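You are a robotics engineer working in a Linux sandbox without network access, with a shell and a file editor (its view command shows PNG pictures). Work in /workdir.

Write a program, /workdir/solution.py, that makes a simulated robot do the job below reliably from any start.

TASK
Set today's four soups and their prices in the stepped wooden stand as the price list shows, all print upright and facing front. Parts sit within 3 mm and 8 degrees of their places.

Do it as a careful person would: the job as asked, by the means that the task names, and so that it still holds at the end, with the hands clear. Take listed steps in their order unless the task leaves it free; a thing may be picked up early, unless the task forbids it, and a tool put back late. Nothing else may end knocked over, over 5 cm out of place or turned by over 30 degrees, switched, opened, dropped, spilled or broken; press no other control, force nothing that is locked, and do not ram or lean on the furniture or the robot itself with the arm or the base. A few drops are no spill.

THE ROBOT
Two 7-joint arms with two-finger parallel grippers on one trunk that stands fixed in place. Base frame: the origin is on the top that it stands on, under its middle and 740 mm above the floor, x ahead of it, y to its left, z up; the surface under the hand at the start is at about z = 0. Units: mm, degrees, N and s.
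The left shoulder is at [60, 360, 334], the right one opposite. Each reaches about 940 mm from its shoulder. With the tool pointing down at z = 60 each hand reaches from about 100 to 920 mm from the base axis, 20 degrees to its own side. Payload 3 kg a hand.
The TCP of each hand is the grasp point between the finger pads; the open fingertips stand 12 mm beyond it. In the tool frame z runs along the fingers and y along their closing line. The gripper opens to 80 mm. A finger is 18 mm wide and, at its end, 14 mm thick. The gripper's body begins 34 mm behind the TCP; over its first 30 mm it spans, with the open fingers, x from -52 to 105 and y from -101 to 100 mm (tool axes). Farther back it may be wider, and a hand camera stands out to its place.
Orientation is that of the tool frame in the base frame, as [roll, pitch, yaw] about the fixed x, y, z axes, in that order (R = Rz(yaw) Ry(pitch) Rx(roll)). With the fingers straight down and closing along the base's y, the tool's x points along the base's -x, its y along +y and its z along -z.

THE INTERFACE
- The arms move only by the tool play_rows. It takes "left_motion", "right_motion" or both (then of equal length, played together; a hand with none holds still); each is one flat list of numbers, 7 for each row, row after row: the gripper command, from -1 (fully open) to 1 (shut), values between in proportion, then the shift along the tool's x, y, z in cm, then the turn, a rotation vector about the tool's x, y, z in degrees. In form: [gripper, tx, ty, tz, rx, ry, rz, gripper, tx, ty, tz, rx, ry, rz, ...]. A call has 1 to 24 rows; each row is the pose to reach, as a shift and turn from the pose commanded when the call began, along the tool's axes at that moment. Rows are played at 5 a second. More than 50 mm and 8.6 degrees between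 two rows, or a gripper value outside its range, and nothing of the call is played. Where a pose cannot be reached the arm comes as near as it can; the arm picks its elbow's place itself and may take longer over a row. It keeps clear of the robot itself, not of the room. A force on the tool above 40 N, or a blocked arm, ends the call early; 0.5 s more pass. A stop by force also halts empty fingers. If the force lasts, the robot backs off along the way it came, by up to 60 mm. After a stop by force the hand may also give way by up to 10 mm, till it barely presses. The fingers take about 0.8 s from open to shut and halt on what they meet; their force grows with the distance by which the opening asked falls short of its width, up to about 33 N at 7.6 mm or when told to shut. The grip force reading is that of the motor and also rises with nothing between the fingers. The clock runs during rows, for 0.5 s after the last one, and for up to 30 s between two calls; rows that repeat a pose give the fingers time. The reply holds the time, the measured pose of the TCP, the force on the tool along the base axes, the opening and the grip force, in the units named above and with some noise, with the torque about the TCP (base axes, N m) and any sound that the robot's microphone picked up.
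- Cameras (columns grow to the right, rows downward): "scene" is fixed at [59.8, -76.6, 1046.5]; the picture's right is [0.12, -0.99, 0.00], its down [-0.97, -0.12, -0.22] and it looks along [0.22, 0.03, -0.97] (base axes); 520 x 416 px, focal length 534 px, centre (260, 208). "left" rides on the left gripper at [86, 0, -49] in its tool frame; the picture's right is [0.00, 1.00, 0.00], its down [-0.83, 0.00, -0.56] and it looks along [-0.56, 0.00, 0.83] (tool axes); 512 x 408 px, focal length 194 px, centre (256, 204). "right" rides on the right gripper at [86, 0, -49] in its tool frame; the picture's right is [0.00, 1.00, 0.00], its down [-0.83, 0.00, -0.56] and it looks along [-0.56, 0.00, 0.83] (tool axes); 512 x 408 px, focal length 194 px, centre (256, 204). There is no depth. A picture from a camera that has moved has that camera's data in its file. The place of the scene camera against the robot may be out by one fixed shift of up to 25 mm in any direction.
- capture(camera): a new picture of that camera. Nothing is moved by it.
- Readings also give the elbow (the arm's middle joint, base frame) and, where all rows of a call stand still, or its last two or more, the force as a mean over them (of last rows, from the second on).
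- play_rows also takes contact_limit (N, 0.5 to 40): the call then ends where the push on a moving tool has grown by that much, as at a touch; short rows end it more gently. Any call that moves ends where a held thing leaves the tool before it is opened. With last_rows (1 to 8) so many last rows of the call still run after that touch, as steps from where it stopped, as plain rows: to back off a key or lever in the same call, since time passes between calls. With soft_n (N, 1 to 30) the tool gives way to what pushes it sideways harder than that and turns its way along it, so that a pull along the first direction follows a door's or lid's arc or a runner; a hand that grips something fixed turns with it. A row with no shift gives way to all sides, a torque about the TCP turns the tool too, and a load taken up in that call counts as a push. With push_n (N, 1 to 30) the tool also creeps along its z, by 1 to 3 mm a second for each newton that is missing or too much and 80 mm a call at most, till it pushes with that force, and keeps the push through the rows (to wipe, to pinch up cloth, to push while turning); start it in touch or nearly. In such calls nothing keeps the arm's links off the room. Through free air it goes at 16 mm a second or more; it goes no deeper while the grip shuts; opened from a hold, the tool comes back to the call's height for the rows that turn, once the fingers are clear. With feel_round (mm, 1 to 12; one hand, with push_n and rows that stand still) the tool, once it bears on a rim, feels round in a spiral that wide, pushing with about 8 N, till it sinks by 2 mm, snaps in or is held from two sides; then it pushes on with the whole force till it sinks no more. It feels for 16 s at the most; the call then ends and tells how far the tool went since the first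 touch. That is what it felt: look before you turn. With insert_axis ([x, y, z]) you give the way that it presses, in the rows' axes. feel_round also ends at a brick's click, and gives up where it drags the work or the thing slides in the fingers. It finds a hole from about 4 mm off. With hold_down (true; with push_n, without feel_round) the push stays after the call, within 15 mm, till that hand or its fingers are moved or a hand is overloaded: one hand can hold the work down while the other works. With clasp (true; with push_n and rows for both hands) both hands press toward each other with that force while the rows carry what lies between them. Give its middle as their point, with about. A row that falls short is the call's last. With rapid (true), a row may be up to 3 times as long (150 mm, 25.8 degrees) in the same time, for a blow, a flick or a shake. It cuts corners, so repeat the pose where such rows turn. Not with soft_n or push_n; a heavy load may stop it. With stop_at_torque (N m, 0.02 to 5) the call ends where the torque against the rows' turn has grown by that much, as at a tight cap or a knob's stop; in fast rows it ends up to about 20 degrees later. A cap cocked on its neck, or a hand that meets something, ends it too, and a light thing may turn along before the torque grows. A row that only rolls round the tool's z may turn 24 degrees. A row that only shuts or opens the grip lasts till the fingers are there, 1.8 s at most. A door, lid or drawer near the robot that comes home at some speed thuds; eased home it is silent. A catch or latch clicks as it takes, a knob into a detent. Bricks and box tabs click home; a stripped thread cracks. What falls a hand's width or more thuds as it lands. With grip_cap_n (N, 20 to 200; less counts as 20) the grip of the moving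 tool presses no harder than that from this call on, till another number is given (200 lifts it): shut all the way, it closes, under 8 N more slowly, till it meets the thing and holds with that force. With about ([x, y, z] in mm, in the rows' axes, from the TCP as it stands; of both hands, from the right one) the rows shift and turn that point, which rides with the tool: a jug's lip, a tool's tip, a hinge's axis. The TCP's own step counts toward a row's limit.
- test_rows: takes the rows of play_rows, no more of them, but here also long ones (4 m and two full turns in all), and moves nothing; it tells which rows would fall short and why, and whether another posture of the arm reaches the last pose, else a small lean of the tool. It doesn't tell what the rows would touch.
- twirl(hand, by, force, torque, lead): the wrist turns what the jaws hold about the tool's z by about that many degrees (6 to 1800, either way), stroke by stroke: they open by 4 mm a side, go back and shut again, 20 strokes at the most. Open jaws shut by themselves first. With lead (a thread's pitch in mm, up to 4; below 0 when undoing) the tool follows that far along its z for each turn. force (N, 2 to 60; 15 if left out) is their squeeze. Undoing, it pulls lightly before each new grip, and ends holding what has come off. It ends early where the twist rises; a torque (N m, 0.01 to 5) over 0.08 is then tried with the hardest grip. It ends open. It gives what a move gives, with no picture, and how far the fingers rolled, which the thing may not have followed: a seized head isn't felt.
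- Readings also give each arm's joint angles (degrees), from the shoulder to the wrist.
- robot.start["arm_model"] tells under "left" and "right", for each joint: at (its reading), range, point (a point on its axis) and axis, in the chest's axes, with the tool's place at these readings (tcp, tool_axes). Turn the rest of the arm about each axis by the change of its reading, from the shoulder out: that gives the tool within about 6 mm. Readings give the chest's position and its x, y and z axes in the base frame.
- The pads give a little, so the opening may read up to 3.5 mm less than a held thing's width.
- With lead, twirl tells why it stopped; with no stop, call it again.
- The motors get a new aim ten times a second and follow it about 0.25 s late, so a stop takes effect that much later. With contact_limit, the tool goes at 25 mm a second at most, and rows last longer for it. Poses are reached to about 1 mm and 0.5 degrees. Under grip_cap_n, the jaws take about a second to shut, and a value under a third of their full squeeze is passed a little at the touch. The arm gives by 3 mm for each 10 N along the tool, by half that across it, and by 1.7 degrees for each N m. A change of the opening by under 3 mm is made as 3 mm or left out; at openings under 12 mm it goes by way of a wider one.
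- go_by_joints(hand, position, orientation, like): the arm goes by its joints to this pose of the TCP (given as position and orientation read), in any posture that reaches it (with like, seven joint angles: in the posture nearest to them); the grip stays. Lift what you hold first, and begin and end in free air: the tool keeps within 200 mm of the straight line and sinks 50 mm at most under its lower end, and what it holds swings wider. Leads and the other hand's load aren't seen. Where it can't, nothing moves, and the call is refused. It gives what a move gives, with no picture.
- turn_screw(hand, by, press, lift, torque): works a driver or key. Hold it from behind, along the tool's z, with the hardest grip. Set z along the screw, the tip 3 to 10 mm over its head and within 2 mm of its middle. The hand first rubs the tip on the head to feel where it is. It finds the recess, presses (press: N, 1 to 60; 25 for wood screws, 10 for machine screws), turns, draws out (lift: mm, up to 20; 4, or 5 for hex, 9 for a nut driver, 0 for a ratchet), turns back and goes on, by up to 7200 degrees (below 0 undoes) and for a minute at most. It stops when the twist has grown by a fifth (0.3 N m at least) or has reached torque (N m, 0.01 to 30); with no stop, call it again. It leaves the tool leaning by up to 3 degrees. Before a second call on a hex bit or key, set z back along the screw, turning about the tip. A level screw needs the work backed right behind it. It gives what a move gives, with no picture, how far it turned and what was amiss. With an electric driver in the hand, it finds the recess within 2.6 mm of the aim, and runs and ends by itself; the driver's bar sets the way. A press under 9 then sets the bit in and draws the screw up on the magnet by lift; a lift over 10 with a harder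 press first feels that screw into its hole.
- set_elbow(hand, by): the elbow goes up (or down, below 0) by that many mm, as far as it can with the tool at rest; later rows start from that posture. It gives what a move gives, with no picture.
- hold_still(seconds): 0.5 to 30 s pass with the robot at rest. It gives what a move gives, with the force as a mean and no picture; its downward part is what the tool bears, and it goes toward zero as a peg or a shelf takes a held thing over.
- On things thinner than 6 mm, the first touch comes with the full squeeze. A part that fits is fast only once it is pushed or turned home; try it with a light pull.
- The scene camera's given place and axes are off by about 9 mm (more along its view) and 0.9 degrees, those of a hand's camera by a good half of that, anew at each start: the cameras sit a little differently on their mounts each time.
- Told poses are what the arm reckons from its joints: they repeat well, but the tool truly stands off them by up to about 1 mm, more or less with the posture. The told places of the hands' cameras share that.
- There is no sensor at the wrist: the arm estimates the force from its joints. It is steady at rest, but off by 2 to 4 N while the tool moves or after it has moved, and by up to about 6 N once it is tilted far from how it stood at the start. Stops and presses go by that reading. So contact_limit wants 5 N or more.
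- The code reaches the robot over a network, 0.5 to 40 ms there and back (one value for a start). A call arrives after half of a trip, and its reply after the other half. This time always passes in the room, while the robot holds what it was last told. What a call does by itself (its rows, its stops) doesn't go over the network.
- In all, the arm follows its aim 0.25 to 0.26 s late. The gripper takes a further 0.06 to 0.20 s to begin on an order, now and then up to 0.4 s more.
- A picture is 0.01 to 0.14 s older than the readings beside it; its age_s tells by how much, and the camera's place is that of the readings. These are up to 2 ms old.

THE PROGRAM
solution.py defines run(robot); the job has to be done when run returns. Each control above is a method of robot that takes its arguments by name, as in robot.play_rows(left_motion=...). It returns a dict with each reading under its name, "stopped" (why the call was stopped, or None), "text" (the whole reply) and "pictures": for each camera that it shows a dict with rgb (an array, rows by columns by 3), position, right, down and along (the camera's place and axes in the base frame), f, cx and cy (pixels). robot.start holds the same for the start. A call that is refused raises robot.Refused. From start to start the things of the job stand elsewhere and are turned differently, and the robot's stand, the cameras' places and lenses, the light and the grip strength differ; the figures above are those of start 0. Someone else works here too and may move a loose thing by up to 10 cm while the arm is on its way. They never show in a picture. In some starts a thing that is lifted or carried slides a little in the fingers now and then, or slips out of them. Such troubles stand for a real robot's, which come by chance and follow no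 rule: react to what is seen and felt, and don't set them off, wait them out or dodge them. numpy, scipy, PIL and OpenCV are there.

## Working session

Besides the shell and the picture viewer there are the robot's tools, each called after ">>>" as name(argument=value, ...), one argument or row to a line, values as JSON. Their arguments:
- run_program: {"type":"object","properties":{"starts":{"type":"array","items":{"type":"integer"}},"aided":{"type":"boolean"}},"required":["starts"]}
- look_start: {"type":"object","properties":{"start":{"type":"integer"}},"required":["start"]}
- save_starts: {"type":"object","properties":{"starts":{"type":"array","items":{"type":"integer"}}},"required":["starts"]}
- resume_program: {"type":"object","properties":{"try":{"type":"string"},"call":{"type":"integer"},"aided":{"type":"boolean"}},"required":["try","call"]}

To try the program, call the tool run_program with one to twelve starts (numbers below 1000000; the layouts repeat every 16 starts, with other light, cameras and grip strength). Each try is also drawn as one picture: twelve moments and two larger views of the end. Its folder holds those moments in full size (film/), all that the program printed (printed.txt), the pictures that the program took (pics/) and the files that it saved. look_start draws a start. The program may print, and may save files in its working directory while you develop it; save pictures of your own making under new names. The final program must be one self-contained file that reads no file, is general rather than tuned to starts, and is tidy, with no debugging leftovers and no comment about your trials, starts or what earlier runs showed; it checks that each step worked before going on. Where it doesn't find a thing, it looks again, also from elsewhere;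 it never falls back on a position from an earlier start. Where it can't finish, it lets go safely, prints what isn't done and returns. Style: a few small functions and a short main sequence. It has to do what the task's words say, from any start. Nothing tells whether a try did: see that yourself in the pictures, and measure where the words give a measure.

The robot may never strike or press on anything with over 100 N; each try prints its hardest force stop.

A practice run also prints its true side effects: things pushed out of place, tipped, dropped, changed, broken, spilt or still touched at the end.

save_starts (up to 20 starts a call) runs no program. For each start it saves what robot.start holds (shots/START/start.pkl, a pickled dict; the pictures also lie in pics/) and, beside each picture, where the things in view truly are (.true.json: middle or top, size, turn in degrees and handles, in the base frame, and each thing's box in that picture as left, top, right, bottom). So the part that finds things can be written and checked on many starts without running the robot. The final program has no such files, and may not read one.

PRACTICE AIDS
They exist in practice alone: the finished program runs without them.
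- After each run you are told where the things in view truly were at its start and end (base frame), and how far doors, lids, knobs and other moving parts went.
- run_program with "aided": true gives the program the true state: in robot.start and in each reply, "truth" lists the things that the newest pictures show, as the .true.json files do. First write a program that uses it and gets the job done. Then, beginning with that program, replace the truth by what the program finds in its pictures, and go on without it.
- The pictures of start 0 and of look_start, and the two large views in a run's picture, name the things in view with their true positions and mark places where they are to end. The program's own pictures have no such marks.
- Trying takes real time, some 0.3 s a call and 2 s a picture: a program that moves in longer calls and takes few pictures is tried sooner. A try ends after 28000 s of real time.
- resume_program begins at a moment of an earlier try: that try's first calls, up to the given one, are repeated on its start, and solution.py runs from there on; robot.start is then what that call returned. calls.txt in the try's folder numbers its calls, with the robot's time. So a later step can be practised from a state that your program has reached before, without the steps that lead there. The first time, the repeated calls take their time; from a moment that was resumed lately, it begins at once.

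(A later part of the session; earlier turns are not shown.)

```bash
cd /workdir; cat src/g_rig.py src/h_survey.py
```

```text
# ------------------------------------------------------------------ moving

DOWN = np.diag([-1.0, 1, -1, 1])
FINGER_ROW = 38  # the fingertips reach up to this row below a picture's middle
TRAVEL_GAP = 12.0
BODY_GAP = 14.0  # the robot keeps at least this far from itself
TUCKED, ORDINARY = np.array([0, -30, 0, 120, 0, 75, 0]), np.array([150, 80, 70, 170, 70, 140, 200])


class Rig:
    """The robot with its latest readings, moved so that it keeps clear of what is known to be there."""

    def __init__(self, robot, world):
        self.robot, self.world, self.reading = robot, world, robot.start
        self.arms = [Arm(name, robot.start) for name in ("right", "left")]
        self.random = np.random.default_rng(0)

    def call(self, control, **arguments):
        try:
            self.reading = getattr(self.robot, control)(**arguments)
        except self.robot.Refused as refusal:
            raise NoWay(f"{control} was refused: {refusal}")
        stopped = self.reading["stopped"]
        for arm in self.arms:
            arm.opening = round(self.reading[arm.name + "_opening"])
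            if arm.load and (arm.opening < arm.load.width - 5 or "left the tool" in (stopped or "")):
                arm.load = None
                raise Trouble("a part slipped out of the fingers")
        return stopped

    def other(self, arm):
        return self.arms[arm is self.arms[0]]

    def joints(self, arm):
        return np.array(self.reading[arm.name + "_joint angles"])

    def tool(self, arm):
        return told_tool(self.reading, arm.name)

    def body(self, arm, q):
        """The balls around an arm in a posture."""
        return np.r_[arm.foot_balls, np.c_[arm.balls(arm.frames(q))[0], LINK_BALLS[:, 4]]]

    def scene(self, arm, boxes, hand, other_posture=None):
        """What an arm carries and what it has to avoid; the other arm rests unless its posture is given."""
        other = self.other(arm)
        q = other.rest if other_posture is None else other_posture
        boxes = boxes + arm.foot_boxes + other.foot_boxes + [(other.tool(q) @ where, half) for where, half in other.hand()]
        return SimpleNamespace(boxes=stack(boxes), balls=np.r_[MAST_BALLS, self.body(other, q) + (0, 0, 0, BODY_GAP)], hand=stack(hand))

    def airspace(self, arm, hand, other_posture=None):
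        """The scene for quick moves, which keep farther from everything."""
        scene = self.scene(arm, self.world.hazards(), hand, other_posture)
        scene.balls[:, 3] += 15
        return scene

    def hand_gaps(self, arm, tools, scene):
        """The room to spare around the hand at these tool poses."""
        return np.minimum(box_gaps(tools[:, None] @ scene.hand[0], scene.hand[1], scene.boxes).min(1), self.body_gaps(arm, tools, scene))

    def body_gaps(self, arm, tools, scene):
        """The room to spare between the hand at these tool poses and the rest of the robot."""
        balls = np.r_[scene.balls, arm.foot_balls + (0, 0, 0, BODY_GAP)]
        gaps = point_gaps(balls[:, :3], tools[:, None] @ scene.hand[0], scene.hand[1]) - balls[:, 3:]
        gaps[..., HAND_BOXES:] += BODY_GAP * (np.arange(len(balls)) >= len(MAST_BALLS))[:, None]
        return gaps.min((1, 2))

    def link_gaps(self, arm, q, scene):
        """The room to spare around the arm's links in these postures."""
        frames = arm.frames(q)
        middles, radii = arm.balls(frames), LINK_BALLS[:, 4]

        def to_balls(mine, others, sizes):
            return (norm(middles[:, mine, None] - others, axis=-1) - radii[mine, None] - sizes).min((1, 2))

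        def to_hand(mine):
            gaps = point_gaps(middles[:, mine], frames[:, -1:] @ scene.hand[0], scene.hand[1])
            return (gaps - radii[mine, None]).min((1, 2))

        return np.min([(point_gaps(middles, *scene.boxes) - radii[:, None]).min((1, 2)),
                       to_balls(slice(None), scene.balls[:, :3], scene.balls[:, 3]) - 4,
                       to_balls(slice(11, None), arm.foot_balls[:, :3], arm.foot_balls[:, 3]),
                       to_balls(WRIST_BALLS, middles[:, None, UPPER_BALLS], radii[UPPER_BALLS]),
                       to_hand(UPPER_BALLS), to_hand(FORE_BALLS) + 10], 0)

    def gaps(self, arm, q, scene):
        return np.minimum(self.hand_gaps(arm, arm.frames(q)[:, -1], scene), self.link_gaps(arm, q, scene))

    def postures(self, arm, tool, scene, gap=TRAVEL_GAP):
        """The free postures for a tool pose, easiest first, with their costs."""
        q = arm.postures(tool)
        q = q[arm.slack(q).min(1) > 3]
        if not len(q):
            return q, np.zeros(0)
        gaps = self.link_gaps(arm, q, scene)
        costs = arm.strain(q) + np.maximum(40 - gaps, 0)
        order = [i for i in np.argsort(costs) if gaps[i] > gap]
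        return q[order], costs[order]

    def route(self, arm, goal, scene, plain):
        """Postures to pass on a free way to the goal posture: a plain way if possible, else one found by chance."""
        begin = self.joints(arm)
        need = min(TRAVEL_GAP if plain else 25, self.gaps(arm, [begin, goal], scene).min() - 0.5)

        def free(a, b):
            q = np.linspace(a, b, 3 + int(np.abs(b - a).max() / 3))
            return all(self.gaps(arm, q[first::4], scene).min() > need for first in (2, 0, 1, 3) if first < len(q))

        if plain and free(begin, goal):
            return [goal]
        trees = [(begin, [])], [(goal, [goal])]
        lifts = [arm.follow(q, shift(z=z) @ arm.tool(q)) for z in (70, 150) for q in (begin, goal) if plain]
        seeds = [path[-1] for path in lifts if path is not None]
        for count in range(600):
            guess = self.random.normal(begin + (goal - begin) * np.clip(self.random.uniform(-0.2, 1.2), 0, 1), 8 + count / 15)
            guess += self.random.uniform() * (TUCKED - guess) * (TUCKED != 0)
            q = seeds[count] if count < len(seeds) else np.clip(guess, -ORDINARY, ORDINARY)
            if arm.slack(q).min() < 3 or self.gaps(arm, q, scene)[0] <= need:
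                continue
            joined = [next((way + [q] for end, way in sorted(tree, key=lambda node: norm(node[0] - q))[:2]
                            if free(end, q)), None) for tree in trees]
            if all(joined):
                way = [begin] + joined[0] + joined[1][-2::-1]
                for i in range(len(way) - 2, 0, -1):
                    if len(way) > 3 and free(way[i - 1], way[i + 1]):
                        del way[i]
                return way[1:]
            for tree, way in zip(trees, joined):
                if way:
                    tree.append((q, way))
        raise NoWay(f"no free way for the {arm.name} arm")

    def hop(self, arm, a, b):
        """Go by the joints from posture a to b, in legs that keep the tool near a straight line."""
        places = arm.frames(np.linspace(a, b, 9))[:, -1, :3, 3]
        bow = norm(places - np.linspace(places[0], places[-1], 9), axis=1).max()
        if bow > 140 or places[:, 2].min() < places[::8, 2].min() - 35:
            self.hop(arm, a, (a + b) / 2)
            return self.hop(arm, (a + b) / 2, b)
        tool = arm.tool(b)
        stopped = self.call("go_by_joints", hand=arm.name, position=tool[:3, 3].tolist(), like=b.tolist(),
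                            orientation=Rotation.from_matrix(tool[:3, :3]).as_euler("xyz", degrees=True).tolist())
        if stopped:
            raise Trouble(stopped)

    def travel(self, arm, goal):
        """Bring the arm through free air into a posture, after the other one has made room."""
        other = self.other(arm)
        if np.abs(between(self.tool(arm), arm.tool(goal))).max() < 3:
            return
        if goal is not arm.rest:
            self.rest(other)
        for tries_left in range(3, -1, -1):
            way = self.route(arm, goal, self.airspace(arm, arm.hand(), self.joints(other)), plain=tries_left == 3)
            try:
                for q in way:
                    self.hop(arm, self.joints(arm), q)
                return
            except NoWay:
                if not tries_left:
                    raise

    def rest(self, arm):
        if norm(self.tool(arm)[:3, 3] - arm.tool(arm.rest)[:3, 3]) > 30:
            self.travel(arm, arm.rest)

    def rows(self, arm, goal, stride):
        way = between(self.tool(arm), goal)
        count = int(min(24, np.ceil(max(norm(way[:3]) / stride, norm(way[3:]) / 6, 1))))
        return [value for part in np.linspace(0, 1, count + 1)[1:]
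                for value in (arm.command, *(way[:3] * part / 10).tolist(), *(way[3:] * part).tolist())]

    def slide(self, arm, goal, stride=30.0, **limits):
        """Move the tool straight to a pose; tells why it was stopped, if it was."""
        return self.call("play_rows", **{arm.name + "_motion": self.rows(arm, goal, stride)}, **limits)

    def can_slide(self, arm, goal):
        reply = self.robot.test_rows(**{arm.name + "_motion": self.rows(arm, goal, 30.0)})
        return "fall short" not in reply["text"]

    def grip(self, arm, opening):
        arm.command = float(1 - opening / 40)
        self.call("play_rows", **{arm.name + "_motion": [arm.command, 0, 0, 0, 0, 0, 0] * 2})

    def picture(self, arm):
        self.call("hold_still", seconds=0.5)
        shot = self.robot.capture(camera=arm.name)["pictures"][arm.name]
        view = View(shot, arm, self.tool(arm), np.concatenate([MAST_BALLS] + [self.body(a, self.joints(a)) for a in self.arms]))
        if self.world.settled:
            self.world.check_stand(view)
        return view

    def viewpoints(self, arm, corners, worth, heading):
        """Free postures from which a hand's camera sees these rectangles, as (worth of the view, posture)."""
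        stride = 1 + len(corners) // 20
        q, cameras = arm.lookouts[::stride], arm.lookout_tools[::stride] @ arm.mount @ arm.mount_error
        sharp = np.concatenate([sharpness(some, arm.focal, corners, FINGER_ROW) for some in np.array_split(cameras, 8)])
        liking = 1 / (1 + arm.strain(q) / 1000 + np.abs(q - self.joints(arm)).sum(1) / 2000)
        for view in self.world.views:
            liking[norm(cameras[:, :3, 3] - view.camera[:3, 3], axis=1) < 40] *= 0.5
        if heading is not None:
            liking *= cameras[:, :3, 0] @ turn(2, heading)[:3, 0] > 0.75
        bounds, screens = worth(sharp) * liking, self.world.screens() + arm.foot_boxes + self.other(arm).foot_boxes
        scene, found = self.airspace(arm, arm.hand()), [(0, None)]
        for batch in np.array_split(np.argsort(-bounds), len(q) // 50):
            if bounds[batch[0]] * 0.9 <= max(value for value, _ in found):
                break
            for i in batch[self.gaps(arm, q[batch], scene) > TRAVEL_GAP + 2]:
                blocked = hidden(cameras[i, :3, 3], probes(corners).reshape(-1, 3), screens, np.r_[scene.balls, self.body(arm, q[i])])
                found.append((worth(sharp[i] * ~blocked.reshape(len(corners), -1).any(1)) * liking[i], q[i]))
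        return found[1:]

    def look(self, corners, worth, least=0.0, arms=None, heading=None):
        """Take and keep the picture of these rectangles that is worth most, if one is worth more than least."""
        for _ in range(8):
            options = [(value, arm, q) for arm in arms or self.arms for value, q in self.viewpoints(arm, corners, worth, heading)]
            value, arm, q = max(options, key=lambda option: option[0], default=(least, None, None))
            if value <= least:
                return None
            try:
                self.travel(arm, q)
            except NoWay:
                arm.give_up_lookouts_near(q)
                continue
            self.world.views.append(self.picture(arm))
            return self.world.views[-1]


# ------------------------------------------------------------------ looking around

def gain(have, need):
    """The worth of a view: how much nearer it brings rectangles to being seen as finely as needed."""
    before = np.minimum(np.array(have) / need, 1) ** 2
    return lambda sharp: np.maximum(np.minimum(sharp / need, 1) ** 2 - before, 0).sum(-1)


def cover(rig, corners, need, count, least, arms=None):
    """Take up to count pictures, so that these rectangles are seen as finely as needed."""
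    for _ in range(count if len(corners) else 0):
        have = np.max([view.sharpness(corners, rig.world.screens()) for view in rig.world.views] + [0 * corners[:, 0, 0]], 0)
        if not rig.look(corners, gain(have, need), least, arms):
            return


def table_patches(spots, half):
    return rectangles(np.array([shift(x, y, 18) for x, y in spots]).reshape(-1, 4, 4), (half, half))


def overlook(rig):
    """Take a few pictures of the whole table with each hand."""
    for arm in rig.arms:
        side = np.sign(arm.shoulder[1])
        cover(rig, table_patches(itertools.product(range(30, 720, 95), side * np.arange(-100, 720, 100)), 5), 0.4, 3, 2, [arm])


def calibrate(rig):
    """Fit the stand and the cameras' mounts together, in close pictures from all sides."""
    world = rig.world
    corners = rectangles(world.stand @ shift(z=50), STAND_HALF + 15)[None]
    for arm, heading in itertools.product(rig.arms, range(0, 360, 90)):
        rig.look(corners, gain([0], 1.0), 0.1, [arm], heading)
    for pockets, reaches in ((False, [12, 8, 5, 3]), (True, [2, 2, 2])):
        world.stand, share = fit(world.stand, [20, 20, 0, 0, 0, 5], world.views, stand_model(pockets=pockets), reaches, rig.arms)
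    if share < 0.7:
        raise Trouble("the stand was not seen clearly")


def study_list(rig):
    """Read the price list from close by."""
    world = rig.world
    for _ in range(3):
        view = rig.look(rectangles(world.board @ shift(y=135, z=5), (215, 115))[None], gain([0], 1.2))
        if view:
            board, share = fit(find_list(world.views), [20, 15, 20, 2, 5, 3], [view], list_model, [12, 8, 5, 3, 2, 2])
            if share > 0.65:
                world.board, world.wanted = board, read_list(view, board)
                return
    raise Trouble("the price list could not be read")


def take_stock(world):
    """Keep the parts that the pictures still show where they stood, and add those that they show elsewhere."""
    world.parts = [part for part in world.parts if part.is_there(world.views, world.screens(part))]
    world.parts += find_parts(world.views, world.screens())
    for part in world.parts:
        part.refit(world.views, world.screens(part))
        part.study(world.views, world.screens(part))


def coincide(a, b):
    way = inverse(a.pose) @ b.pose
    return norm(way[:3, 3]) < 6 and np.abs(np.diag(way)).min() > 0.94


def read_parts(rig, parts):
    """Look at the fronts of these parts until all are legible or no viewpoint shows more."""
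    world = rig.world
    for _ in range(30):
        faces = [face for part in parts if part in world.parts for face in part.unread()]
        view = faces and rig.look(np.array([face[0] for face in faces]), gain([face[1] for face in faces], LEGIBLE * 1.1), 0.1)
        if not view:
            return
        for part in list(world.parts):
            screens = world.screens(part)
            if view in clearest(world.views, part.pose[:3, 3], screens):
                if not part.has_its_colour([view], screens):
                    world.parts.remove(part)
                    continue
                part.refit(world.views, screens)
                part.study(world.views, screens)


def survey(rig):
    """Find and read the loose parts, and chart whatever else takes up room on the table."""
    world = rig.world
    take_stock(world)
    for _ in range(3):
        known = list(world.parts)
        spots = [(low + high) / 2 for low, high in tiles(world.unexplained(rig.arms), 30)]
        cover(rig, table_patches([spot for spot in spots if spot[0] < world.edges[0] - 150], 6), 0.7, 6, 0.5)
        read_parts(rig, world.parts)
        take_stock(world)
        if world.parts == known:
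            break
    world.clutter = [box(*np.transpose(tile), (0, PROP_HEIGHT)) for tile in tiles(world.unexplained(rig.arms), 50)]


def find_furniture(rig):
    """Find the stand, the list and the table's edges for the first time."""
    world = rig.world
    rig.look(rectangles(shift(560) @ turn(2, -90) @ turn(0, LIST_LEAN) @ shift(y=150), (330, 150))[None], gain([0], 1.0))
    world.stand, world.board = find_stand(world.views, bare_chart(world.views, (3, 13))), find_list(world.views)
    if world.stand is None or world.board is None:
        raise Trouble("the stand or the price list was not found")
    world.measure_table()
    calibrate(rig)
    study_list(rig)
    world.measure_table()


def find_stand_again(rig):
    world, model = rig.world, stand_model(rig.world.contents())
    rig.look(rectangles(world.stand @ shift(z=50), STAND_HALF + 60)[None], gain([0], 1.0))
    if fit(world.stand, [3, 3, 0, 0, 0, 1], world.views, model, [3, 2])[1] < 0.6:
        found = find_stand(world.views, bare_chart(world.views, (3, 13)))
        world.stand = world.stand if found is None else found
    world.stand, share = fit(world.stand, [3, 3, 0, 0, 0, 1], world.views, stand_model(world.contents()), [3, 2])
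    if share < 0.6:
        raise Trouble("the stand was not seen clearly")


def get_bearings(rig):
    """Look over the whole table afresh."""
    world = rig.world
    world.settled, world.views = False, []
    if not world.wanted:
        world.edges = None
    overlook(rig)
    if world.wanted:
        find_stand_again(rig)
    else:
        find_furniture(rig)
    world.settled = True
```

```bash
cd /workdir; cat src/i_plan.py src/j_handle.py src/k_job.py
```

```text
# ------------------------------------------------------------------ choosing how to move a part

LEAST_GAP = 2.5
CARRY_HEIGHT = STAND_HEIGHT + TRAVEL_GAP + 4  # of a part's underside
PALM = stack(hand_boxes(0)[FINGERS:])
TILTS = 0, 12, -12, 24, -24, 35, -35, 48, -48, 58, -58


def grasps(part, where, rough):
    """Yields the ways to hold a part that rests in this pose, easiest first.

    Rough ones close on it askew or rolled and let it turn between the pads; they only serve to get it out of a tight place.
    """
    up = np.abs(where[2, :3]).argmax()
    offsets = (0,) if up == part.half.argmax() else (0, 25, -25, 42, -42, 55, -55) if part.bar else (0, 7, -7)
    options = itertools.product([axis for axis in range(3) if axis != up and part.half[axis] < 30], (0, 180), TILTS, (8, 1),
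                                offsets,
                                (0, 15, -15, 30, -30, 45, -45)[:7 if rough else 1], (0, 11, -11, 20, -20)[:5 if rough else 1])
    for cost, across, flip, tilt, depth, offset, skew, roll in sorted(
            (40 * (across != 1) + 2 * abs(tilt) + 8 * (8 - depth) + abs(offset) + abs(skew) * (5 if part.bar else 2) + 12 * abs(roll),
             across, flip, tilt, depth, offset, skew, roll) for across, flip, tilt, depth, offset, skew, roll in options):
        side = unit(where[:3, across] * (1, 1, 0))
        level = pose(where[:3, 3], np.c_[np.cross(side, (0, 0, -1)), side, (0, 0, -1)]) @ turn(2, flip)
        tips = np.abs(turn(1, tilt)[2, :3]) @ (9, 0, TIP) + LEAST_GAP + 0.2
        point = level @ shift(offset, 0, -max(part.half[up] - depth, tips - part.half[up]))
        width, slant = 2 * part.half[across], np.radians(abs(skew))
        span = (width + 18 * np.sin(slant)) / np.cos(slant) if part.bar \
            else width * np.cos(slant) + 2 * part.half[3 - up - across] * np.sin(slant)
        in_hand = inverse(point @ turn(1, tilt)) @ where
        if abs(tilt) < 20 or box_gaps(in_hand[None, None], part.half[None], PALM) > LEAST_GAP:
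            yield SimpleNamespace(part=part, cost=cost, across=across, width=width, span=span + 0.35 * abs(roll), in_hand=in_hand,
                                  tool=point @ turn(2, skew) @ turn(0, roll) @ turn(1, tilt), attitude=pose((0, 0, 0), where[:3, :3]))


def ways_up(tool, underside):
    """Lines of tool poses that raise a part for carrying: straight up, or out from under something."""
    top = CARRY_HEIGHT - underside
    yield [tool, shift(z=top) @ tool]
    for x, y in 50 * turn(2, np.arange(0, 360, 45))[:, :2, 0]:
        yield [shift(*step) @ tool for step in ((0, 0, 0), (0, 0, 27), (x, y, 36), (x, y, top))]


class Site:
    """The surroundings of a pose in which a part is taken or left."""

    def __init__(self, rig, part, where):
        self.rig, self.part, self.where = rig, part, where
        self.obstacles = rig.world.obstacles(part)
        poses, halves = stack(self.obstacles)
        near = point_gaps(where[None, :3, 3], poses, halves)[0] < 230
        self.near = poses[near], halves[near]

    def opening(self, tool, openings):
        """The first of these openings with which the hand has room here, and that room."""
        for opening in openings:
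            poses, halves = stack(hand_boxes(opening))
            gaps = box_gaps(tool @ poses[None], halves, self.near)[0]
            if gaps.min() > LEAST_GAP or gaps[FINGERS:].min() <= LEAST_GAP:
                break
        return opening, gaps.min()

    def lets_turn(self, held):
        """Whether the part has room to swing into the pose that the closing fingers give it."""
        poses = [shift(z=5) @ self.where @ twist(between(self.where, held) * part) for part in (0.3, 0.65, 1)]
        return self.where[2, 3] > 20 or box_gaps(np.array([poses]), np.tile(self.part.half, (3, 1)), self.near).min() > 1.5

    def approach(self, arm, tool, in_hand, openings):
        """How an arm gets down to this tool pose, and up again with the part; None if it can't."""
        rig = self.rig
        opening, gap = self.opening(tool, openings)
        if gap <= LEAST_GAP or not self.lets_turn(tool @ in_hand) \
                or any(arm is other and norm(between(tool, failed)) < 10 for other, failed in rig.world.failures):
            return None
        empty = rig.scene(arm, self.obstacles, hand_boxes(opening))
        postures, costs = rig.postures(arm, tool, empty, 8)
        if not len(postures) or rig.hand_gaps(arm, tool[None], empty)[0] <= LEAST_GAP:
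            return None
        hand = hand_boxes(opening) + [(in_hand, self.part.half)]
        loaded, high = rig.scene(arm, self.obstacles, hand), rig.airspace(arm, hand)
        for way in ways_up(tool, (tool @ in_hand)[2, 3] - np.abs((tool @ in_hand)[2, :3]) @ self.part.half):
            tools = np.concatenate([np.linspace(a, b, 8) for a, b in zip(way, way[1:])])
            tools = tools[tools[:, 2, 3] > tool[2, 3] + 13]
            if rig.hand_gaps(arm, tools[-1:], high)[0] > TRAVEL_GAP and rig.hand_gaps(arm, tools, loaded).min() > LEAST_GAP:
                for q, cost in list(zip(postures, costs))[:9:4]:
                    path = arm.follow(q, *way[1:])
                    if path is not None and rig.link_gaps(arm, path, loaded).min() > 8 and rig.gaps(arm, path[-1:], high)[0] > TRAVEL_GAP:
                        cost += arm.strain(path[-1]) / 3 + 12 * max(8 - gap, 0) + 4 * (openings[0] - opening) + 20 * (len(way) - 2)
                        cost += 15 * max(20 - rig.body_gaps(arm, tool[None], empty)[0], 0)
                        return SimpleNamespace(where=self.where, way=way, posture=path[-1], opening=opening, cost=cost)

    def pick(self, arm, grasp):
        return self.approach(arm, grasp.tool, grasp.in_hand, grasp.span + np.array([16, 11, 7]))

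    def put(self, arm, grasp):
        return self.approach(arm, self.where @ inverse(grasp.in_hand), grasp.in_hand, [grasp.width + 8])

    def moves(self, step, holds):
        """Yields the arms and grasps, out of these holds, with which a step (pick or put) can be done here."""
        for grasp in holds:
            if self.opening(grasp.tool, [grasp.span + 7])[1] > LEAST_GAP:
                for arm in self.rig.arms:
                    if approach := step(self, arm, grasp):
                        yield SimpleNamespace(arm=arm, grasp=grasp, pick=approach, cost=grasp.cost + approach.cost)


def first(items, count=None):
    return next(iter(items), None) if count is None else list(itertools.islice(items, count))


def plan_move(rig, part, end):
    """The easiest way to carry a part to a pose in one plain grasp; None if there is none."""
    source, target, best = Site(rig, part, part.pose), Site(rig, part, end), None
    for grasp, arm in itertools.product(grasps(part, part.pose, False), rig.arms):
        if best and grasp.cost + 60 > best.cost:
            break
        if source.opening(grasp.tool, [grasp.span + 7])[1] > LEAST_GAP:
            put = target.put(arm, grasp)
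            pick = put and source.pick(arm, grasp)
            if pick and not (best and best.cost < grasp.cost + pick.cost + put.cost):
                best = SimpleNamespace(arm=arm, grasp=grasp, pick=pick, put=put, cost=grasp.cost + pick.cost + put.cost)
    return best


def free_spots(rig, part):
    """Spots on the table with room around them, roomiest and nearest to the part first."""
    spots = np.array(list(itertools.product(range(180, 560, 35), range(-560, 480, 35), [20])), float)
    poses, halves = stack(rig.world.obstacles(part)[1:] + rig.arms[0].foot_boxes + rig.arms[1].foot_boxes)
    tall = poses[:, 2, 3] + (np.abs(poses[:, 2, :3]) * halves).sum(1) > PROP_HEIGHT + 3
    room = (point_gaps(spots, poses, halves) - np.where(tall, 70, 25)).min(1) - part.half[0]
    costs = norm(spots - part.pose[:3, 3], axis=1) - 8 * np.minimum(room, 50)
    return [shift(*spots[i, :2]) for i in np.argsort(costs) if room[i] > 0]


def turns_needed(part, where):
    """How many quarter turns about the fingers' closing line it takes to bring a part upright."""
    up = where[2, :3]
    return (1, 2 if part.bar else 1, 0 if up[2] > 0 else 2)[np.abs(up).argmax()]


def ways_to_right(part):
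    """Yields grasps, each with an attitude nearer to upright in which it can leave the part on the table."""
    for lean, grasp, sense in itertools.product((4, 13), grasps(part, part.pose, False), (1, -1)):
        attitude = pose((0, 0, 0), part.pose[:3, :3]) @ turn(grasp.across, sense * (90 - lean * (not part.bar)))
        if turns_needed(part, attitude) < turns_needed(part, part.pose):
            poses, halves = stack(hand_boxes(grasp.width))
            poses = resting(shift(), part.half, attitude) @ inverse(grasp.in_hand) @ poses
            if (poses[:, 2, 3] - (np.abs(poses[:, 2, :3]) * halves).sum(1)).min() > LEAST_GAP:
                yield SimpleNamespace(**vars(grasp) | {"attitude": attitude})


def plan_relay(rig, part, holds, suits):
    """A way to set a part down on a free spot that suits, with one of these holds; None if there is none."""
    moves = sorted(first(Site(rig, part, part.pose).moves(Site.pick, holds), 8), key=lambda move: move.cost)
    for spot in free_spots(rig, part)[:60] if moves else ():
        options = []
        for yaw, move in itertools.product(range(0, 360, 60), moves):
            site = Site(rig, part, resting(spot @ turn(2, yaw), part.half, move.grasp.attitude))
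            if put := site.put(move.arm, move.grasp):
                options.append((move.cost + put.cost, site, put, move))
        for _, site, put, move in sorted(options, key=lambda option: option[0]):
            if suits(site):
                move.put = put
                return move


# ------------------------------------------------------------------ handling

TOUCH = 8.0  # N


@contextlib.contextmanager
def visit(rig, arm, approach):
    """Hover over a site, and be above it again afterwards; an approach that goes wrong is not tried again."""
    try:
        rig.travel(arm, approach.posture)
        try:
            yield
        finally:
            for tool in approach.way[1:]:
                if tool[2, 3] > rig.tool(arm)[2, 3] + 3:
                    rig.slide(arm, tool, 15)
    except NoWay:
        rig.world.failures.append((arm, approach.way[0]))
        raise


def lower(rig, arm, tools, short=0.0):
    """Go down along these poses until a touch, which may come up to short before the last one."""
    for tool in tools:
        if not rig.can_slide(arm, tool):
            raise NoWay(f"the {arm.name} arm cannot go down here")
        if rig.slide(arm, tool, 12, contact_limit=TOUCH) and rig.tool(arm)[2, 3] > tools[-1][2, 3] + short + 1.5:
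            rig.world.failures.append((arm, tools[-1]))
            raise Trouble("the hand met something on its way down")


def seen_in_hand(view, load, guess):
    """The pose in the tool frame at which a picture shows the held part, and the share of its edges that agree."""
    free = np.arange(3) != load.across
    seen, share = fit(view.tool @ guess, np.r_[4 * free, 8 * ~free] + 0.3, [view], load.part.model([]), [6, 4, 2, 2])
    return inverse(view.tool) @ seen, share


def take(rig, move):
    """Grip a part where a last picture shows it, and lift it."""
    world, arm, grasp, part = rig.world, move.arm, move.grasp, move.grasp.part
    rig.grip(arm, move.pick.opening)
    with visit(rig, arm, move.pick):
        seen = copy.copy(part)
        share = seen.settle([rig.picture(arm)], world.screens(part))
        note("take", share, between(part.pose, seen.pose)[[0, 1, 5]], rig.joints(arm).round())
        if share < 0.5 or not coincide(part, seen):
            raise Trouble("a part is no longer where it was")
        way = move.pick.way = [seen.pose @ inverse(part.pose) @ tool for tool in move.pick.way]
        lower(rig, arm, way[-2::-1])
        miss = between(rig.tool(arm), way[0])
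        rig.grip(arm, 0)
        if abs(arm.opening - grasp.width) > 3:
            rig.grip(arm, move.pick.opening)
            world.failures.append((arm, way[0]))
            raise Trouble("the fingers did not close on the part")
        grasp.in_hand = twist(miss * (1, 0, 1, 0, 1, 0)) @ grasp.in_hand
        arm.load, part.handled, world.views = grasp, True, []
        part.sharp *= part.upright
        world.parts.remove(part)
        grasp.looked, share = seen_in_hand(rig.picture(arm), grasp, grasp.in_hand)
        note("gripped", share, between(grasp.in_hand, grasp.looked), miss)


def has_slid(view):
    """Whether a picture shows the held part elsewhere between the fingers than before; if so, it is noted where."""
    load = view.arm.load
    seen, share = seen_in_hand(view, load, load.looked)
    slide = between(load.looked, seen)
    note("held", share, slide)
    if False:
        load.in_hand, load.looked = load.in_hand @ twist(slide), seen
        return True


def carry(rig, arm, put):
    """Bring the held part over its goal, anew if it has slid; gives the approach and a picture from there."""
    for _ in range(3):
        with visit(rig, arm, put):
            view = rig.picture(arm)
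        if not has_slid(view):
            return put, view
        put = Site(rig, arm.load.part, put.where).put(arm, arm.load)
        if not put:
            break
    raise NoWay("a part has slid too far in the fingers")


def let_go(rig, arm, opening):
    arm.load = None
    rig.grip(arm, opening)


def set_down(rig, arm, put):
    """Leave the held part on the table, and see how it stands."""
    world, part = rig.world, arm.load.part
    put, _ = carry(rig, arm, put)
    with visit(rig, arm, put):
        lower(rig, arm, put.way[-2:0:-1] + [shift(z=-8) @ put.way[0]], 18)
        note("set", between(put.way[0], rig.tool(arm))[:3])
        let_go(rig, arm, put.opening)
    level = np.abs(put.where[2, :3]).argmax()
    lean = Rotation.align_vectors([0, 0, np.sign(put.where[2, level])], put.where[:3, level])[0]
    part.pose = resting(shift(*put.where[:2, 3]), part.half, pose((0, 0, 0), lean.as_matrix() @ put.where[:3, :3]))
    world.parts.append(part)
    world.views = []
    rig.look(rectangles(shift(*part.pose[:3, 3]), (part.half[0] + 10,) * 2)[None], gain([0], 0.9), arms=[arm])
    there = part.is_there(world.views, world.screens(part))
    part.refit(world.views, world.screens(part))
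    note("stands", there, between(put.where, part.pose))
    if not there:
        raise Trouble("a part did not stay where it was set down")


def aim(rig, view, place):
    """The tool pose that seats the held part, by what a picture shows of the stand."""
    world = rig.world
    stand, share = fit(world.stand, [3, 3, 0, 0, 0, 1], [view], stand_model(world.contents()), [3, 2])
    note("aim", share, between(world.stand, stand)[[0, 1, 5]])
    if share > 0.6:
        world.stand = stand
    return world.pocket(place) @ inverse(view.arm.load.in_hand)


def insert(rig, arm, put, place):
    """Seat the held part in its pocket, by feel if it meets the rim, and see that it sits there."""
    world, part = rig.world, arm.load.part
    put, view = carry(rig, arm, put)
    with visit(rig, arm, put):
        seat = aim(rig, view, place)
        put.way = [seat @ inverse(put.way[0]) @ tool for tool in put.way]
        lower(rig, arm, put.way[-2:0:-1] + [shift(z=POCKET_DEPTH + 5) @ seat])
        view = rig.picture(arm)
        if has_slid(view):
            raise NoWay("a part has slid in the fingers")
        seat = aim(rig, view, place)
        lower(rig, arm, [shift(z=POCKET_DEPTH + 3) @ seat, shift(z=-5) @ seat], POCKET_DEPTH + 9)
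        note("insert", between(world.pocket(place), rig.tool(arm) @ arm.load.in_hand), rig.reading[arm.name + "_wrist_force"])
        if rig.tool(arm)[2, 3] > seat[2, 3] + 2.5:
            rig.call("play_rows", **{arm.name + "_motion": [1, 0, 0, 0, 0, 0, 0] * 4}, push_n=TOUCH, feel_round=4,
                     insert_axis=(-rig.tool(arm)[2, :3]).tolist())
            note("felt", between(world.pocket(place), rig.tool(arm) @ arm.load.in_hand), str(rig.reading["stopped"])[:80])
        if rig.tool(arm)[2, 3] > seat[2, 3] + 4:
            raise NoWay("a part did not go into its pocket")
        let_go(rig, arm, put.opening)
        world.placed[place] = part
    view = rig.picture(arm)
    world.stand = fit(world.stand, [3, 3, 0, 0, 0, 1], [view], stand_model(world.contents()), [3, 2])[0]
    seen, share = fit(world.pocket(place), [2, 2, 4, 2, 4, 2], [view], part.model(world.screens(part)), [4, 2, 2])
    note("seated", share, between(world.pocket(place), seen))


# ------------------------------------------------------------------ the job
READABLE = 0.55  # pixels a millimetre


def agreement(world, place, part):
    """Above 0 where a part is seen to stand upright and to bear the print that belongs in a pocket."""
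    if not (part.upright and part.sharp[BOTTOM] and part.sharp[FRONT] > READABLE):
        return -0.01
    return likeness(world.wanted[place], part.print) - (0.8 if part.bar else 0.976)


def match(world):
    """The loose part for each empty pocket: one whose print agrees, else one not read well yet, else none."""
    places = [place for place in world.wanted if place not in world.placed]
    scores = np.c_[np.full((len(places), len(world.parts)), -9.0), np.full((len(places),) * 2, -1.0)]
    for (row, place), (column, part) in itertools.product(enumerate(places), enumerate(world.parts)):
        if part.bar == (place[1] == 0):
            score = agreement(world, place, part)
            scores[row, column] = score + 2 if score > 0 else score if part.sharp[FRONT] < 0.7 else -9
    return {places[row]: world.parts[column] for row, column in zip(*linear_sum_assignment(scores, maximize=True))
            if column < len(world.parts)}


def stays_reachable(rig, part):
    """Whether a hand could still get at a part with all pockets filled."""
    if not part.reachable:
        full = copy.copy(rig)
        full.world = copy.copy(rig.world)
        full.world.parts = []
        full.world.placed = {place: Part(BLOCK if place[1] else BAR, None) for place in rig.world.wanted}
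        part.reachable = bool(first(Site(full, part, part.pose).moves(Site.pick, grasps(part, part.pose, False))))
    return part.reachable


def relay(rig, part, end):
    """Set a part down in the open, nearer to upright, where it can be read and taken on to a pose."""
    onward = first(Site(rig, part, end).moves(Site.put, grasps(part, end, False)), 4)

    def suits(site):
        if turns_needed(part, site.where):
            return True
        front = rectangles(site.where @ part.faces[FRONT], part.half[::2])[None]
        return (not onward or any(site.put(move.arm, move.grasp) for move in onward)) and (
            part.sharp[FRONT] > READABLE or any(value > 0.6 for arm in rig.arms for value, _ in rig.viewpoints(arm, front, gain([0], 1), None)))

    move = plan_relay(rig, part, ways_to_right(part), suits) or plan_relay(rig, part, grasps(part, part.pose, True), suits)
    if move:
        note("relay", move.arm.name, part.pose[:3, 3], move.put.where[:3, 3], move.cost, move.put.cost)
        take(rig, move)
        set_down(rig, move.arm, move.put)
        read_parts(rig, [part])
    return move


def advance(rig, matches):
    """Make the next move towards filling the stand, from its lowest step up and from the mast outwards."""
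    world = rig.world
    posts = np.array([(0, 0)] + [arm.shoulder[:2] for arm in rig.arms])
    place = min(matches, key=lambda place: (place[0], norm(world.pocket(place)[:2, 3] - posts, axis=1).min()))
    part = matches[place]
    for other, end in sorted(matches.items()):
        if end is not part and not stays_reachable(rig, end) and relay(rig, end, world.pocket(other)):
            return
    if move := agreement(world, place, part) > 0 and plan_move(rig, part, world.pocket(place)):
        note("==", place, move.arm.name, part.pose[:2, 3], move.cost, likeness(world.wanted[place], part.print))
        take(rig, move)
        return insert(rig, move.arm, move.put, place)
    near = sorted(matches, key=lambda other: norm(matches[other].pose[:3, 3] - part.pose[:3, 3]))
    near = near[:1] + [other for other in near[1:4] if not matches[other].handled]
    if not any(relay(rig, matches[other], world.pocket(other)) for other in near):
        raise Trouble("no hand can get at a part")


def fill_stand(rig):
    for _ in range(90):
        matches = match(rig.world)
        if not matches:
            return
        try:
            advance(rig, matches)
        except NoWay:
            free_hands(rig)


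def free_hands(rig):
    """Set down whatever a hand still holds."""
    for arm in rig.arms:
        part = arm.load and arm.load.part
        for spot in free_spots(rig, part) if part else ():
            for yaw in range(0, 360, 60):
                put = arm.load and Site(rig, part, resting(spot @ turn(2, yaw), part.half, arm.load.attitude)).put(arm, arm.load)
                if put:
                    set_down(rig, arm, put)


def run(robot):
    rig = Rig(robot, World())
    rows = [float(value) for k in range(1, 5) for value in (-1, 2 * k, 0, -4 * k, 0, 0, 0)]
    rig.call("play_rows", left_motion=rows, right_motion=rows)
    for _ in range(10):
        try:
            rig.world.settled = False
            free_hands(rig)
            get_bearings(rig)
            survey(rig)
            fill_stand(rig)
            break
        except Trouble as trouble:
            print("Looking again:", trouble)
    for arm in rig.arms:
        rig.rest(arm)
    print("Empty:", [place for place in rig.world.wanted if place not in rig.world.placed])
```

```bash
cd /workdir; cat dev/hook_log.py dev/ld.py dev/sub.py dev/stray.py dev/hook_drop.py; cat mk.sh; ls runs dev
```

```text
import pickle, time, traceback
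OUT=[]; SHOTS=[]; RIG=[]
def note(tag,*a):
    f=lambda v: np.round(v,1 if np.ndim(v) else 2).tolist() if isinstance(v,(np.ndarray,float,np.floating,list)) else v
    OUT.append('%4d %3d '%(RIG[0].reading['time'],len(SHOTS))+tag+' '+' '.join(str(f(v)) for v in a))
    open('notes.txt','a').write(OUT[-1]+'\n')
_run=run; _Rig=Rig
class Rig(_Rig):
    def __init__(s,*a): _Rig.__init__(s,*a); RIG.append(s)
def _init(self,*a):
    Exception.__init__(self,*a); r=RIG[0]
    note('!!'+type(self).__name__,str(a[0])[:200],*[r.tool(x)[:3,3].round() for x in r.arms],[f.name for f in traceback.extract_stack()[-6:-1] if f.name[0]!='<'].__repr__())
Trouble.__init__=_init
_survey=survey
def survey(rig):
    _survey(rig); w=rig.world; M=match(w)
    note('survey','parts',len(w.parts),'matched',len(M),'of',len(w.wanted)-len(w.placed),'clutter',len(w.clutter),'unread',sum(p.sharp[0]<=READABLE for p in w.parts),
         'lying',*[np.r_[p.pose[:3,3],p.pose[2,:3]] for p in w.parts if p.pose[2,2]<.9],'cpu',round(time.process_time()))
    STATES.append(dict(n=len(SHOTS),stand=w.stand,clutter=w.clutter,placed=list(w.placed),parts=[(p.bar,p.pose,p.sharp.copy(),p.print) for p in w.parts]))
STATES=[]
def run(robot):
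    t0=time.time()
    class R:
        Refused=robot.Refused; start=robot.start
        def __getattr__(s,k): return getattr(robot,k)
        def capture(s,camera):
            rig=RIG[0]; world=rig.world
            r=robot.capture(camera=camera); a=[a for a in rig.arms if a.name==camera][0]
            SHOTS.append(dict(r['pictures'][camera],name=camera,tool=rig.tool(a),q=[rig.joints(x) for x in rig.arms],opening=a.opening,truth=r.get('truth',[]),
               load=a.load and (a.load.part.bar,a.load.in_hand,a.load.across,a.load.width),stand=world.stand,contents=world.contents(),placed=list(world.placed)))
            return r
    try:
        _run(R())
    finally:
        rig=RIG[0]; world=rig.world
        print('real',round(time.time()-t0),'cpu',round(time.process_time()),'pics',len(SHOTS))
        pickle.dump(dict(shots=SHOTS,states=STATES,start=dict(robot.start),stand=world.stand,board=world.board,edges=world.edges,clutter=world.clutter,wanted=world.wanted,
            mounts={a.name:a.mount_error for a in rig.arms},parts=[(p.bar,p.pose,p.sharp,p.print) for p in world.parts]),open('log.pkl','wb'))
import sys,glob,pickle,time; sys.path.insert(0,'/workdir/dev')
import numpy as np,cv2
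from mont import mont
np.set_printoptions(suppress=True,precision=2,linewidth=170)
def load_src():
    import types
    m=types.ModuleType('m'); 
    for f in sorted(glob.glob('/workdir/src/*.py')): exec(compile(open(f).read(),f,'exec'),m.__dict__)
    return m
m=load_src(); globals().update({k:v for k,v in m.__dict__.items() if not k.startswith('__')})
def data(path):
    d=pickle.load(open(path,'rb')); arms={h:Arm(h,d['start']) for h in('left','right')}; V=[]
    for s in d['log']:
        if s['name']!='scene':
            b=np.r_[MAST_BALLS,arms['left'].foot_balls,arms['right'].foot_balls]
            v=View(s,arms[s['name']],s['tool'],b); v.tag=s['tag']; v.raw=s['rgb']; V.append(v)
    return d,arms,V
def tpose(t): return shift(*t['centre'])@turn(2,t['yaw'])
def xyy(T): return np.r_[T[:3,3],np.degrees(np.arctan2(T[1,0],T[0,0]))]
def rectv(v,T,w,h,s,img=None):
    a,b=np.meshgrid((np.arange(int(w*s))+.5)/s-w/2,h/2-(np.arange(int(h*s))+.5)/s)
    p=v.project(apply(T,np.stack([a,b,0*a],-1))).astype(np.float32)
    return cv2.remap(v.raw[...,::-1].copy() if img is None else img,p[...,0],p[...,1],cv2.INTER_CUBIC)
def cached(s):
    d,arms,V=data(f'/workdir/runs/006_start{s}/log.pkl'); T,me=pickle.load(open('/workdir/dev/cal.pkl','rb'))[s]
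    for h in arms: arms[h].mount_error=me[h]
    return d,arms,V,T
def survey_log(path):
    d=pickle.load(open(path+'/log.pkl','rb'))
    class R: start=d['start']
    w=World(); rig=Rig(R,w); A={a.name:a for a in rig.arms}
    for h in A: A[h].mount_error=d['mounts'][h]
    for s in d['shots']:
        A[s['name']].opening=s['opening']
        v=View(s,A[s['name']],s['tool'],np.concatenate([MAST_BALLS]+[rig.body(a,q) for a,q in zip(rig.arms,s['q'])])); v.raw=s['rgb']; w.views.append(v)
    for a in rig.arms: a.opening=80.
    w.stand,w.board,w.edges,w.clutter,w.wanted=[d[k] for k in('stand','board','edges','clutter','wanted')]
    for bar,P,sh,pr in d['parts']:
        p=Part(BAR if bar else BLOCK,P); p.sharp,p.print=sh,pr; w.parts.append(p)
    return d,rig,w
def draw_world(w,truth=(),bg=None):
    if bg is None: bg=bare_chart(w.views,(3,13))
    im=cv2.cvtColor(np.uint8(60+195*bg.T[::-1,::-1]).copy(),cv2.COLOR_GRAY2BGR)
    px=lambda p:np.int32(np.c_[799-(p[:,1]+800)/2,449-(p[:,0]+100)/2])
    def dr(b,c):
        pts=apply(b[0],b[1]*np.array(list(m.itertools.product((-1,1),repeat=3)))); cv2.polylines(im,[cv2.convexHull(px(pts))],True,c,1)
    for b in w.clutter: dr(b,(255,120,0))
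    for p in w.parts:
        dr(p.box,(0,160,0)); a=px(apply(p.pose,[(0,0,0),(0,-30,0)])); cv2.line(im,tuple(map(int,a[0])),tuple(map(int,a[1])),(0,0,255))
        cv2.putText(im,'%.1f'%p.sharp[0],tuple(map(int,a[0]+(8,-6))),0,.35,(200,0,200))
    return im
def worlds():
    start,W=pickle.load(open('/workdir/dev/worlds.pkl','rb'))
    class R: pass
    R.start=start; rig=Rig(R,World()); 
    def get(s):
        d=W[s]; w=World(); rig.world=w
        w.stand,w.board,w.edges,w.clutter,w.wanted=[d[k] for k in('stand','board','edges','clutter','wanted')]
        for bar,P,sh,pr,l in d['parts']:
            p=Part(BAR if bar else BLOCK,P); p.sharp,p.print,p.name=sh.copy(),pr,l; w.parts.append(p)
        return w
    return rig,get
def exec_log(path):
    d=pickle.load(open(path+'/log.pkl','rb'))
    class R: start=d['start']
    w=World(); rig=Rig(R,w); A={a.name:a for a in rig.arms}
    for h in A: A[h].mount_error=d['mounts'][h]
    w.stand,w.board,w.edges,w.clutter,w.wanted=[d[k] for k in('stand','board','edges','clutter','wanted')]
    def view(i):
        s=d['shots'][i]; a=A[s['name']]; a.opening=s['opening']
        if a.red_gain is None and i!=(j:=[k for k,x in enumerate(d['shots']) if x['name']==s['name']][0]): view(j); a.opening=s['opening']
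        L=s['load']; a.load=L and m.SimpleNamespace(part=Part(BAR if L[0] else BLOCK,s['tool']@L[1]),in_hand=L[1],across=L[2] if len(L)>2 else 1,width=L[3] if len(L)>2 else 16)
        v=View(s,a,s['tool'],np.concatenate([MAST_BALLS]+[rig.body(a,q) for a,q in zip(rig.arms,s['q'])])); v.raw=s['rgb']; v.s=s; v.held=a.load; a.load=None
        return v
    return d,rig,w,view
def overlay(v,sets,crop=(156,60,356,360),z=3,gain=1.6):
    x0,y0,x1,y1=crop
    im=cv2.resize(np.uint8(np.clip(255*(v.raw[y0:y1,x0:x1,::-1]/255.)**(1/gain),0,255)),None,fx=z,fy=z,interpolation=cv2.INTER_CUBIC)
    for pts,c in sets:
        for p in v.project(pts):
            q=(p+0.5-(x0,y0))*z-0.5
            if abs(q).max()<5000: cv2.circle(im,tuple(np.int32(q*16)),16,c,-1,cv2.LINE_AA,4)
    return im
def sub(f,*pairs):
    s=open('/workdir/src/'+f).read()
    for a,b in zip(pairs[::2],pairs[1::2]):
        assert s.count(a)==1,(f,a,s.count(a))
        s=s.replace(a,b)
    open('/workdir/src/'+f,'w').write(s)
from ld import *
itertools,ndimage,Rotation=m.itertools,m.ndimage,m.Rotation
VOXEL=3.0
CORNERS=np.array(list(itertools.product((-1, 1), repeat=3)))
def ground(v): return np.clip(np.maximum(2*v.table-0.8, -1.25*v.green-0.75),0,1)
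def masks(view,things):
    g=ground(view); new=np.float32(1-g)*~view.doubtful()
    for where,half in things:
        c=apply(where,CORNERS*(half+1))
        if apply(inverse(view.camera),c)[:,2].min()>5:
            cv2.fillConvexPoly(new,cv2.convexHull(np.int32(view.project(c)+0.5)),0)
    return g,cv2.morphologyEx(new,cv2.MORPH_OPEN,np.ones((3,3)))
def hull(views, low, high, screens, things):
    points = np.stack(np.meshgrid(*[np.arange(a, b, VOXEL) for a, b in zip(low, high)], indexing="ij"), -1)
    filled, novel = np.ones(points.shape[:3], np.float32), np.zeros(points.shape[:3], np.float32)
    for view in views:
        g,new=masks(view,things)
        for layer, nov, spots in zip(filled, novel, points):
            left = layer > 0
            pixels, seen = view.project(spots[left]), ~hidden(view.camera[:3, 3], spots[left], screens)
            layer[left] = np.minimum(layer[left], 1 - view.sample(g, pixels) * seen)
            nov[left] += view.sample(new, pixels) * seen
    return points, filled, novel/len(views)
def lattice(half, grow, step):
    p=np.array(list(itertools.product(*[np.linspace(-h,h,max(3,int(2*h/step)+1)) for h in half+grow])))
    return p
def search(points, filled, novel, solid, half, rnd):
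    low=points[0,0,0]
    inner=lattice(half,-2,9 if half is BAR else 6); outer=lattice(half,4,12 if half is BAR else 8); outer=outer[(np.abs(outer)>half).any(1)]
    free=filled*~solid*np.sqrt(novel)
    gain=np.where(solid,-0.5,free-0.5*(1-filled))
    def look(grid,poses,pts): return ndimage.map_coordinates(grid,((apply(poses,pts)-low)/VOXEL).transpose(2,0,1),order=1).mean(1)
    def score(poses): return look(gain,poses,inner)-0.5*look(free,poses,outer)
    depth=ndimage.distance_transform_edt(free>0.4)
    cand=points[depth>=2]
    if not len(cand): return []
    P=np.tile(np.eye(4),(3000,1,1)); P[:,:3,3]=cand[rnd.integers(len(cand),size=len(P))]; P[:,:3,:3]=Rotation.random(len(P),random_state=rnd).as_matrix()
    S=score(P)
    for k,(keep,s) in enumerate(zip(np.geomspace(200,12,24).astype(int),np.geomspace(1,0.12,24))):
        o=np.argsort(-S)[:keep]; P,S=P[o],S[o]
        n=2000//keep
        D=np.tile(np.eye(4),(keep*n,1,1)); D[:,:3,3]=rnd.normal(size=(len(D),3))*s*(2+half/6); D[:,:3,:3]=Rotation.from_rotvec(rnd.normal(size=(len(D),3))*s*(0.25,*[0.25*min(1,25/half[0])]*2)).as_matrix()
        Q=P[:,None]@D.reshape(keep,n,4,4); T=score(Q.reshape(-1,4,4)).reshape(keep,n)
        b=T.argmax(1); up=T.max(1)>S; P[up]=Q[np.arange(keep),b][up]; S=np.maximum(S,T.max(1))
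    o=np.argsort(-S); return [(P[i],S[i]) for i in o]
if __name__=='__main__':
  ims=[]; rnd=np.random.default_rng(0)
  for s in map(int,sys.argv[1:]):
    d,rig,w,view=exec_log(f'/workdir/runs/025_start{s}'); strays=[]
    for k,st in enumerate(d['states']):
        if 'drop' not in st: continue
        t0=time.process_time()
        V=[view(i) for i in range(st['first'],st['n'])]
        w.stand=fit(st['stand'],[3,3,0,0,0,1],V,stand_model(),[3,2])[0]; w.placed={p:Part(BLOCK if p[1] else BAR,None) for p in st['placed']}
        w.parts=[Part(BAR if p[0] else BLOCK,p[1]) for p in st['parts']]+strays
        c=apply(w.stand,[(x,y,0) for x in(-210,210) for y in(-160,160)])
        points,filled,novel=hull(V,np.r_[c.min(0)[:2],-3],np.r_[c.max(0)[:2],140],stand_boxes(w.stand)+[list_box(w.board)],w.contents()+[list_box(w.board)])
        some=filled>0; solid=np.zeros(filled.shape,bool)
        solids=stack([slab(0)]+w.screens()); solid[some]=np.concatenate([point_gaps(p,*solids).min(1) for p in np.array_split(points[some],30)])<0
        half=BAR if st['bar'] else BLOCK; t1=time.process_time()
        R=search(points,filled,novel,solid,half,rnd); t2=time.process_time()
        if not R: print(s,k,'none'); continue
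        p=Part(half,R[0][0]); sc=w.screens(); p0=p.pose
        q=Part(half,p0); q.bar=True
        p.pose,share=fit(p.pose,[3,3,3,8,8,8],V,q.model(sc),[3,2,2])
        tr=[t for v in V for t in v.s['truth'] if ('bar' in t['name'])==st['bar'] and 'stand' not in t['name']]
        t=min(tr,key=lambda t:norm(t['centre']-p.pose[:3,3])) if tr else None
        tl=lambda T:int(np.degrees(np.arccos(abs(T[2,2]))))
        print(s,k,'bar' if st['bar'] else 'blk','score %.2f share %.2f'%(R[0][1],share),'err',t and norm(t['centre']-p0[:3,3])<25 and '%s %s tilt %d: %d %d'%((p0[:3,3]-t['centre']).round(),(p.pose[:3,3]-t['centre']).round(),min(t['tilt'],180-t['tilt']),tl(p0),tl(p.pose)))
        if not st['bar']: p.pose=p0
        strays.append(p); row=[]
        for v in V[:3]:
            u=v.project(p.pose[:3,3]).astype(int); r=60 if st['bar'] else 30; u=np.clip(u,r,v.size-r)
            row.append(overlay(v,[(apply(T,np.concatenate(p.edges)[::2,0]),c) for T,c in((p.pose,(0,0,255)),)],(u[0]-r,u[1]-r,u[0]+r,u[1]+r),60/r))
        ims+=row+[row[0]*0]*(3-len(row))
  mont(ims,12,'/workdir/pics/stray.png')

_insert=insert; RND=np.random.default_rng(int(time.time()*1000)%100000); KEEP=RND.integers(2,15)
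def insert(rig,arm,put,place):
    w=rig.world
    if len(w.placed)<KEEP: return _insert(rig,arm,put,place)
    part=arm.load.part; rig.travel(arm,put.posture); mode=RND.choice(['above','over','over'])
    if mode=='above': goal=shift(z=RND.uniform(12,put.way[-1][2,3]-put.way[0][2,3]))@put.way[0]
    else:
        p=apply(w.stand,[RND.uniform(-140,140),RND.uniform(-90,90),0]); t=rig.tool(arm); d=p[:2]-t[:2,3]; d*=min(1,90/norm(d))
        goal=shift(*d,RND.uniform(0,30))@t@turn(2,RND.uniform(-25,25))
        if rig.hand_gaps(arm,goal[None],rig.airspace(arm,arm.hand()))[0]<12: goal=t
    if rig.can_slide(arm,goal): rig.slide(arm,goal,contact_limit=8)
    at=rig.tool(arm)@arm.load.in_hand; arm.load=None; rig.grip(arm,50); rig.slide(arm,put.way[-1])
    w.settled=False; w.views=[]; n=len(SHOTS)
    for h in range(0,360,90): rig.look(rectangles(w.stand @ shift(z=50), STAND_HALF + 15)[None], gain([0], 1.0), 0.1, [arm], h)
    note('drop',mode,part.bar,place,apply(inverse(w.stand),at[:3,3]),n,len(SHOTS)); del w.wanted[place]; w.views=[]
    STATES.append(dict(drop=mode,bar=part.bar,at=at,first=n,n=len(SHOTS),stand=w.stand,placed=list(w.placed),parts=[(p.bar,p.pose,p.sharp.copy(),p.print) for p in w.parts]))
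    if sum('drop' in s for s in STATES)>=6: w.wanted={k:v for k,v in w.wanted.items() if k in w.placed}
cat src/*.py dev/hook_log.py > solution.py; python -c "import solution"
dev:
a.png
avg.pkl
b.png
base.py
cal.pkl
collect.py
glyphs.pkl
hook_drop.py
hook_log.py
hook_margin.py
hook_probe.py
hook_ref.py
hook_settle.py
hook_survey.py
hook_x1.py
hook_x2.py
kin.py
ld.py
m.py
mkworlds.py
mont.py
o1.txt
o2.txt
probe2.pkl
stray.py
sub.py
t1.py
t10.py
t11.py
t12.py
t13.py
t14.py
t15.py
t16.py
t17.py
t18.py
t19.py
t2.py
t20.py
t21.py
t22.py
t23.py
t24.py
t25.py
t26.py
t27.py
t28.py
t29.py
t3.py
t30.py
t31.py
t32.py
t33.py
t34.py
t35.py
t36.py
t37.py
t38.py
t39.py
t4.py
t40.py
t41.py
t42.py
t43.py
t44.py
t45.py
t46.py
t47.py
t48.py
t49.py
t5.py
t50.py
t51.py
t52.py
t53.py
t54.py
t55.py
t56.py
t57.py
t58.py
t59.py
t6.py
t60.py
t61.py
t62.py
t63.py
t64.py
t65.py
t66.py
t67.py
t68.py
t69.py
t7.py
t8.py
t9.py
v.py
worlds.pkl

runs:
006_start16
006_start17
006_start18
006_start19
006_start20
006_start21
006_start22
006_start23
007_start32
007_start33
008_start50
008_start51
008_start52
008_start53
008_start54
008_start55
008_start56
009_start55
010_start55
011_start50
012_start50
013_start50
013_start57
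013_start58
013_start59
013_start60
013_start61
013_start62
013_start63
014_start54
015_start5
016_start5
017_start5
018_start4
018_start5
019_start5
020_start5
021_start5
022_start5
023_start4
023_start5
024_start4
025_start0
025_start1
025_start10
025_start12
025_start14
025_start2
025_start3
025_start6
025_start8
025_start9
026_start3
027_start3
028_start3
029_start4
```

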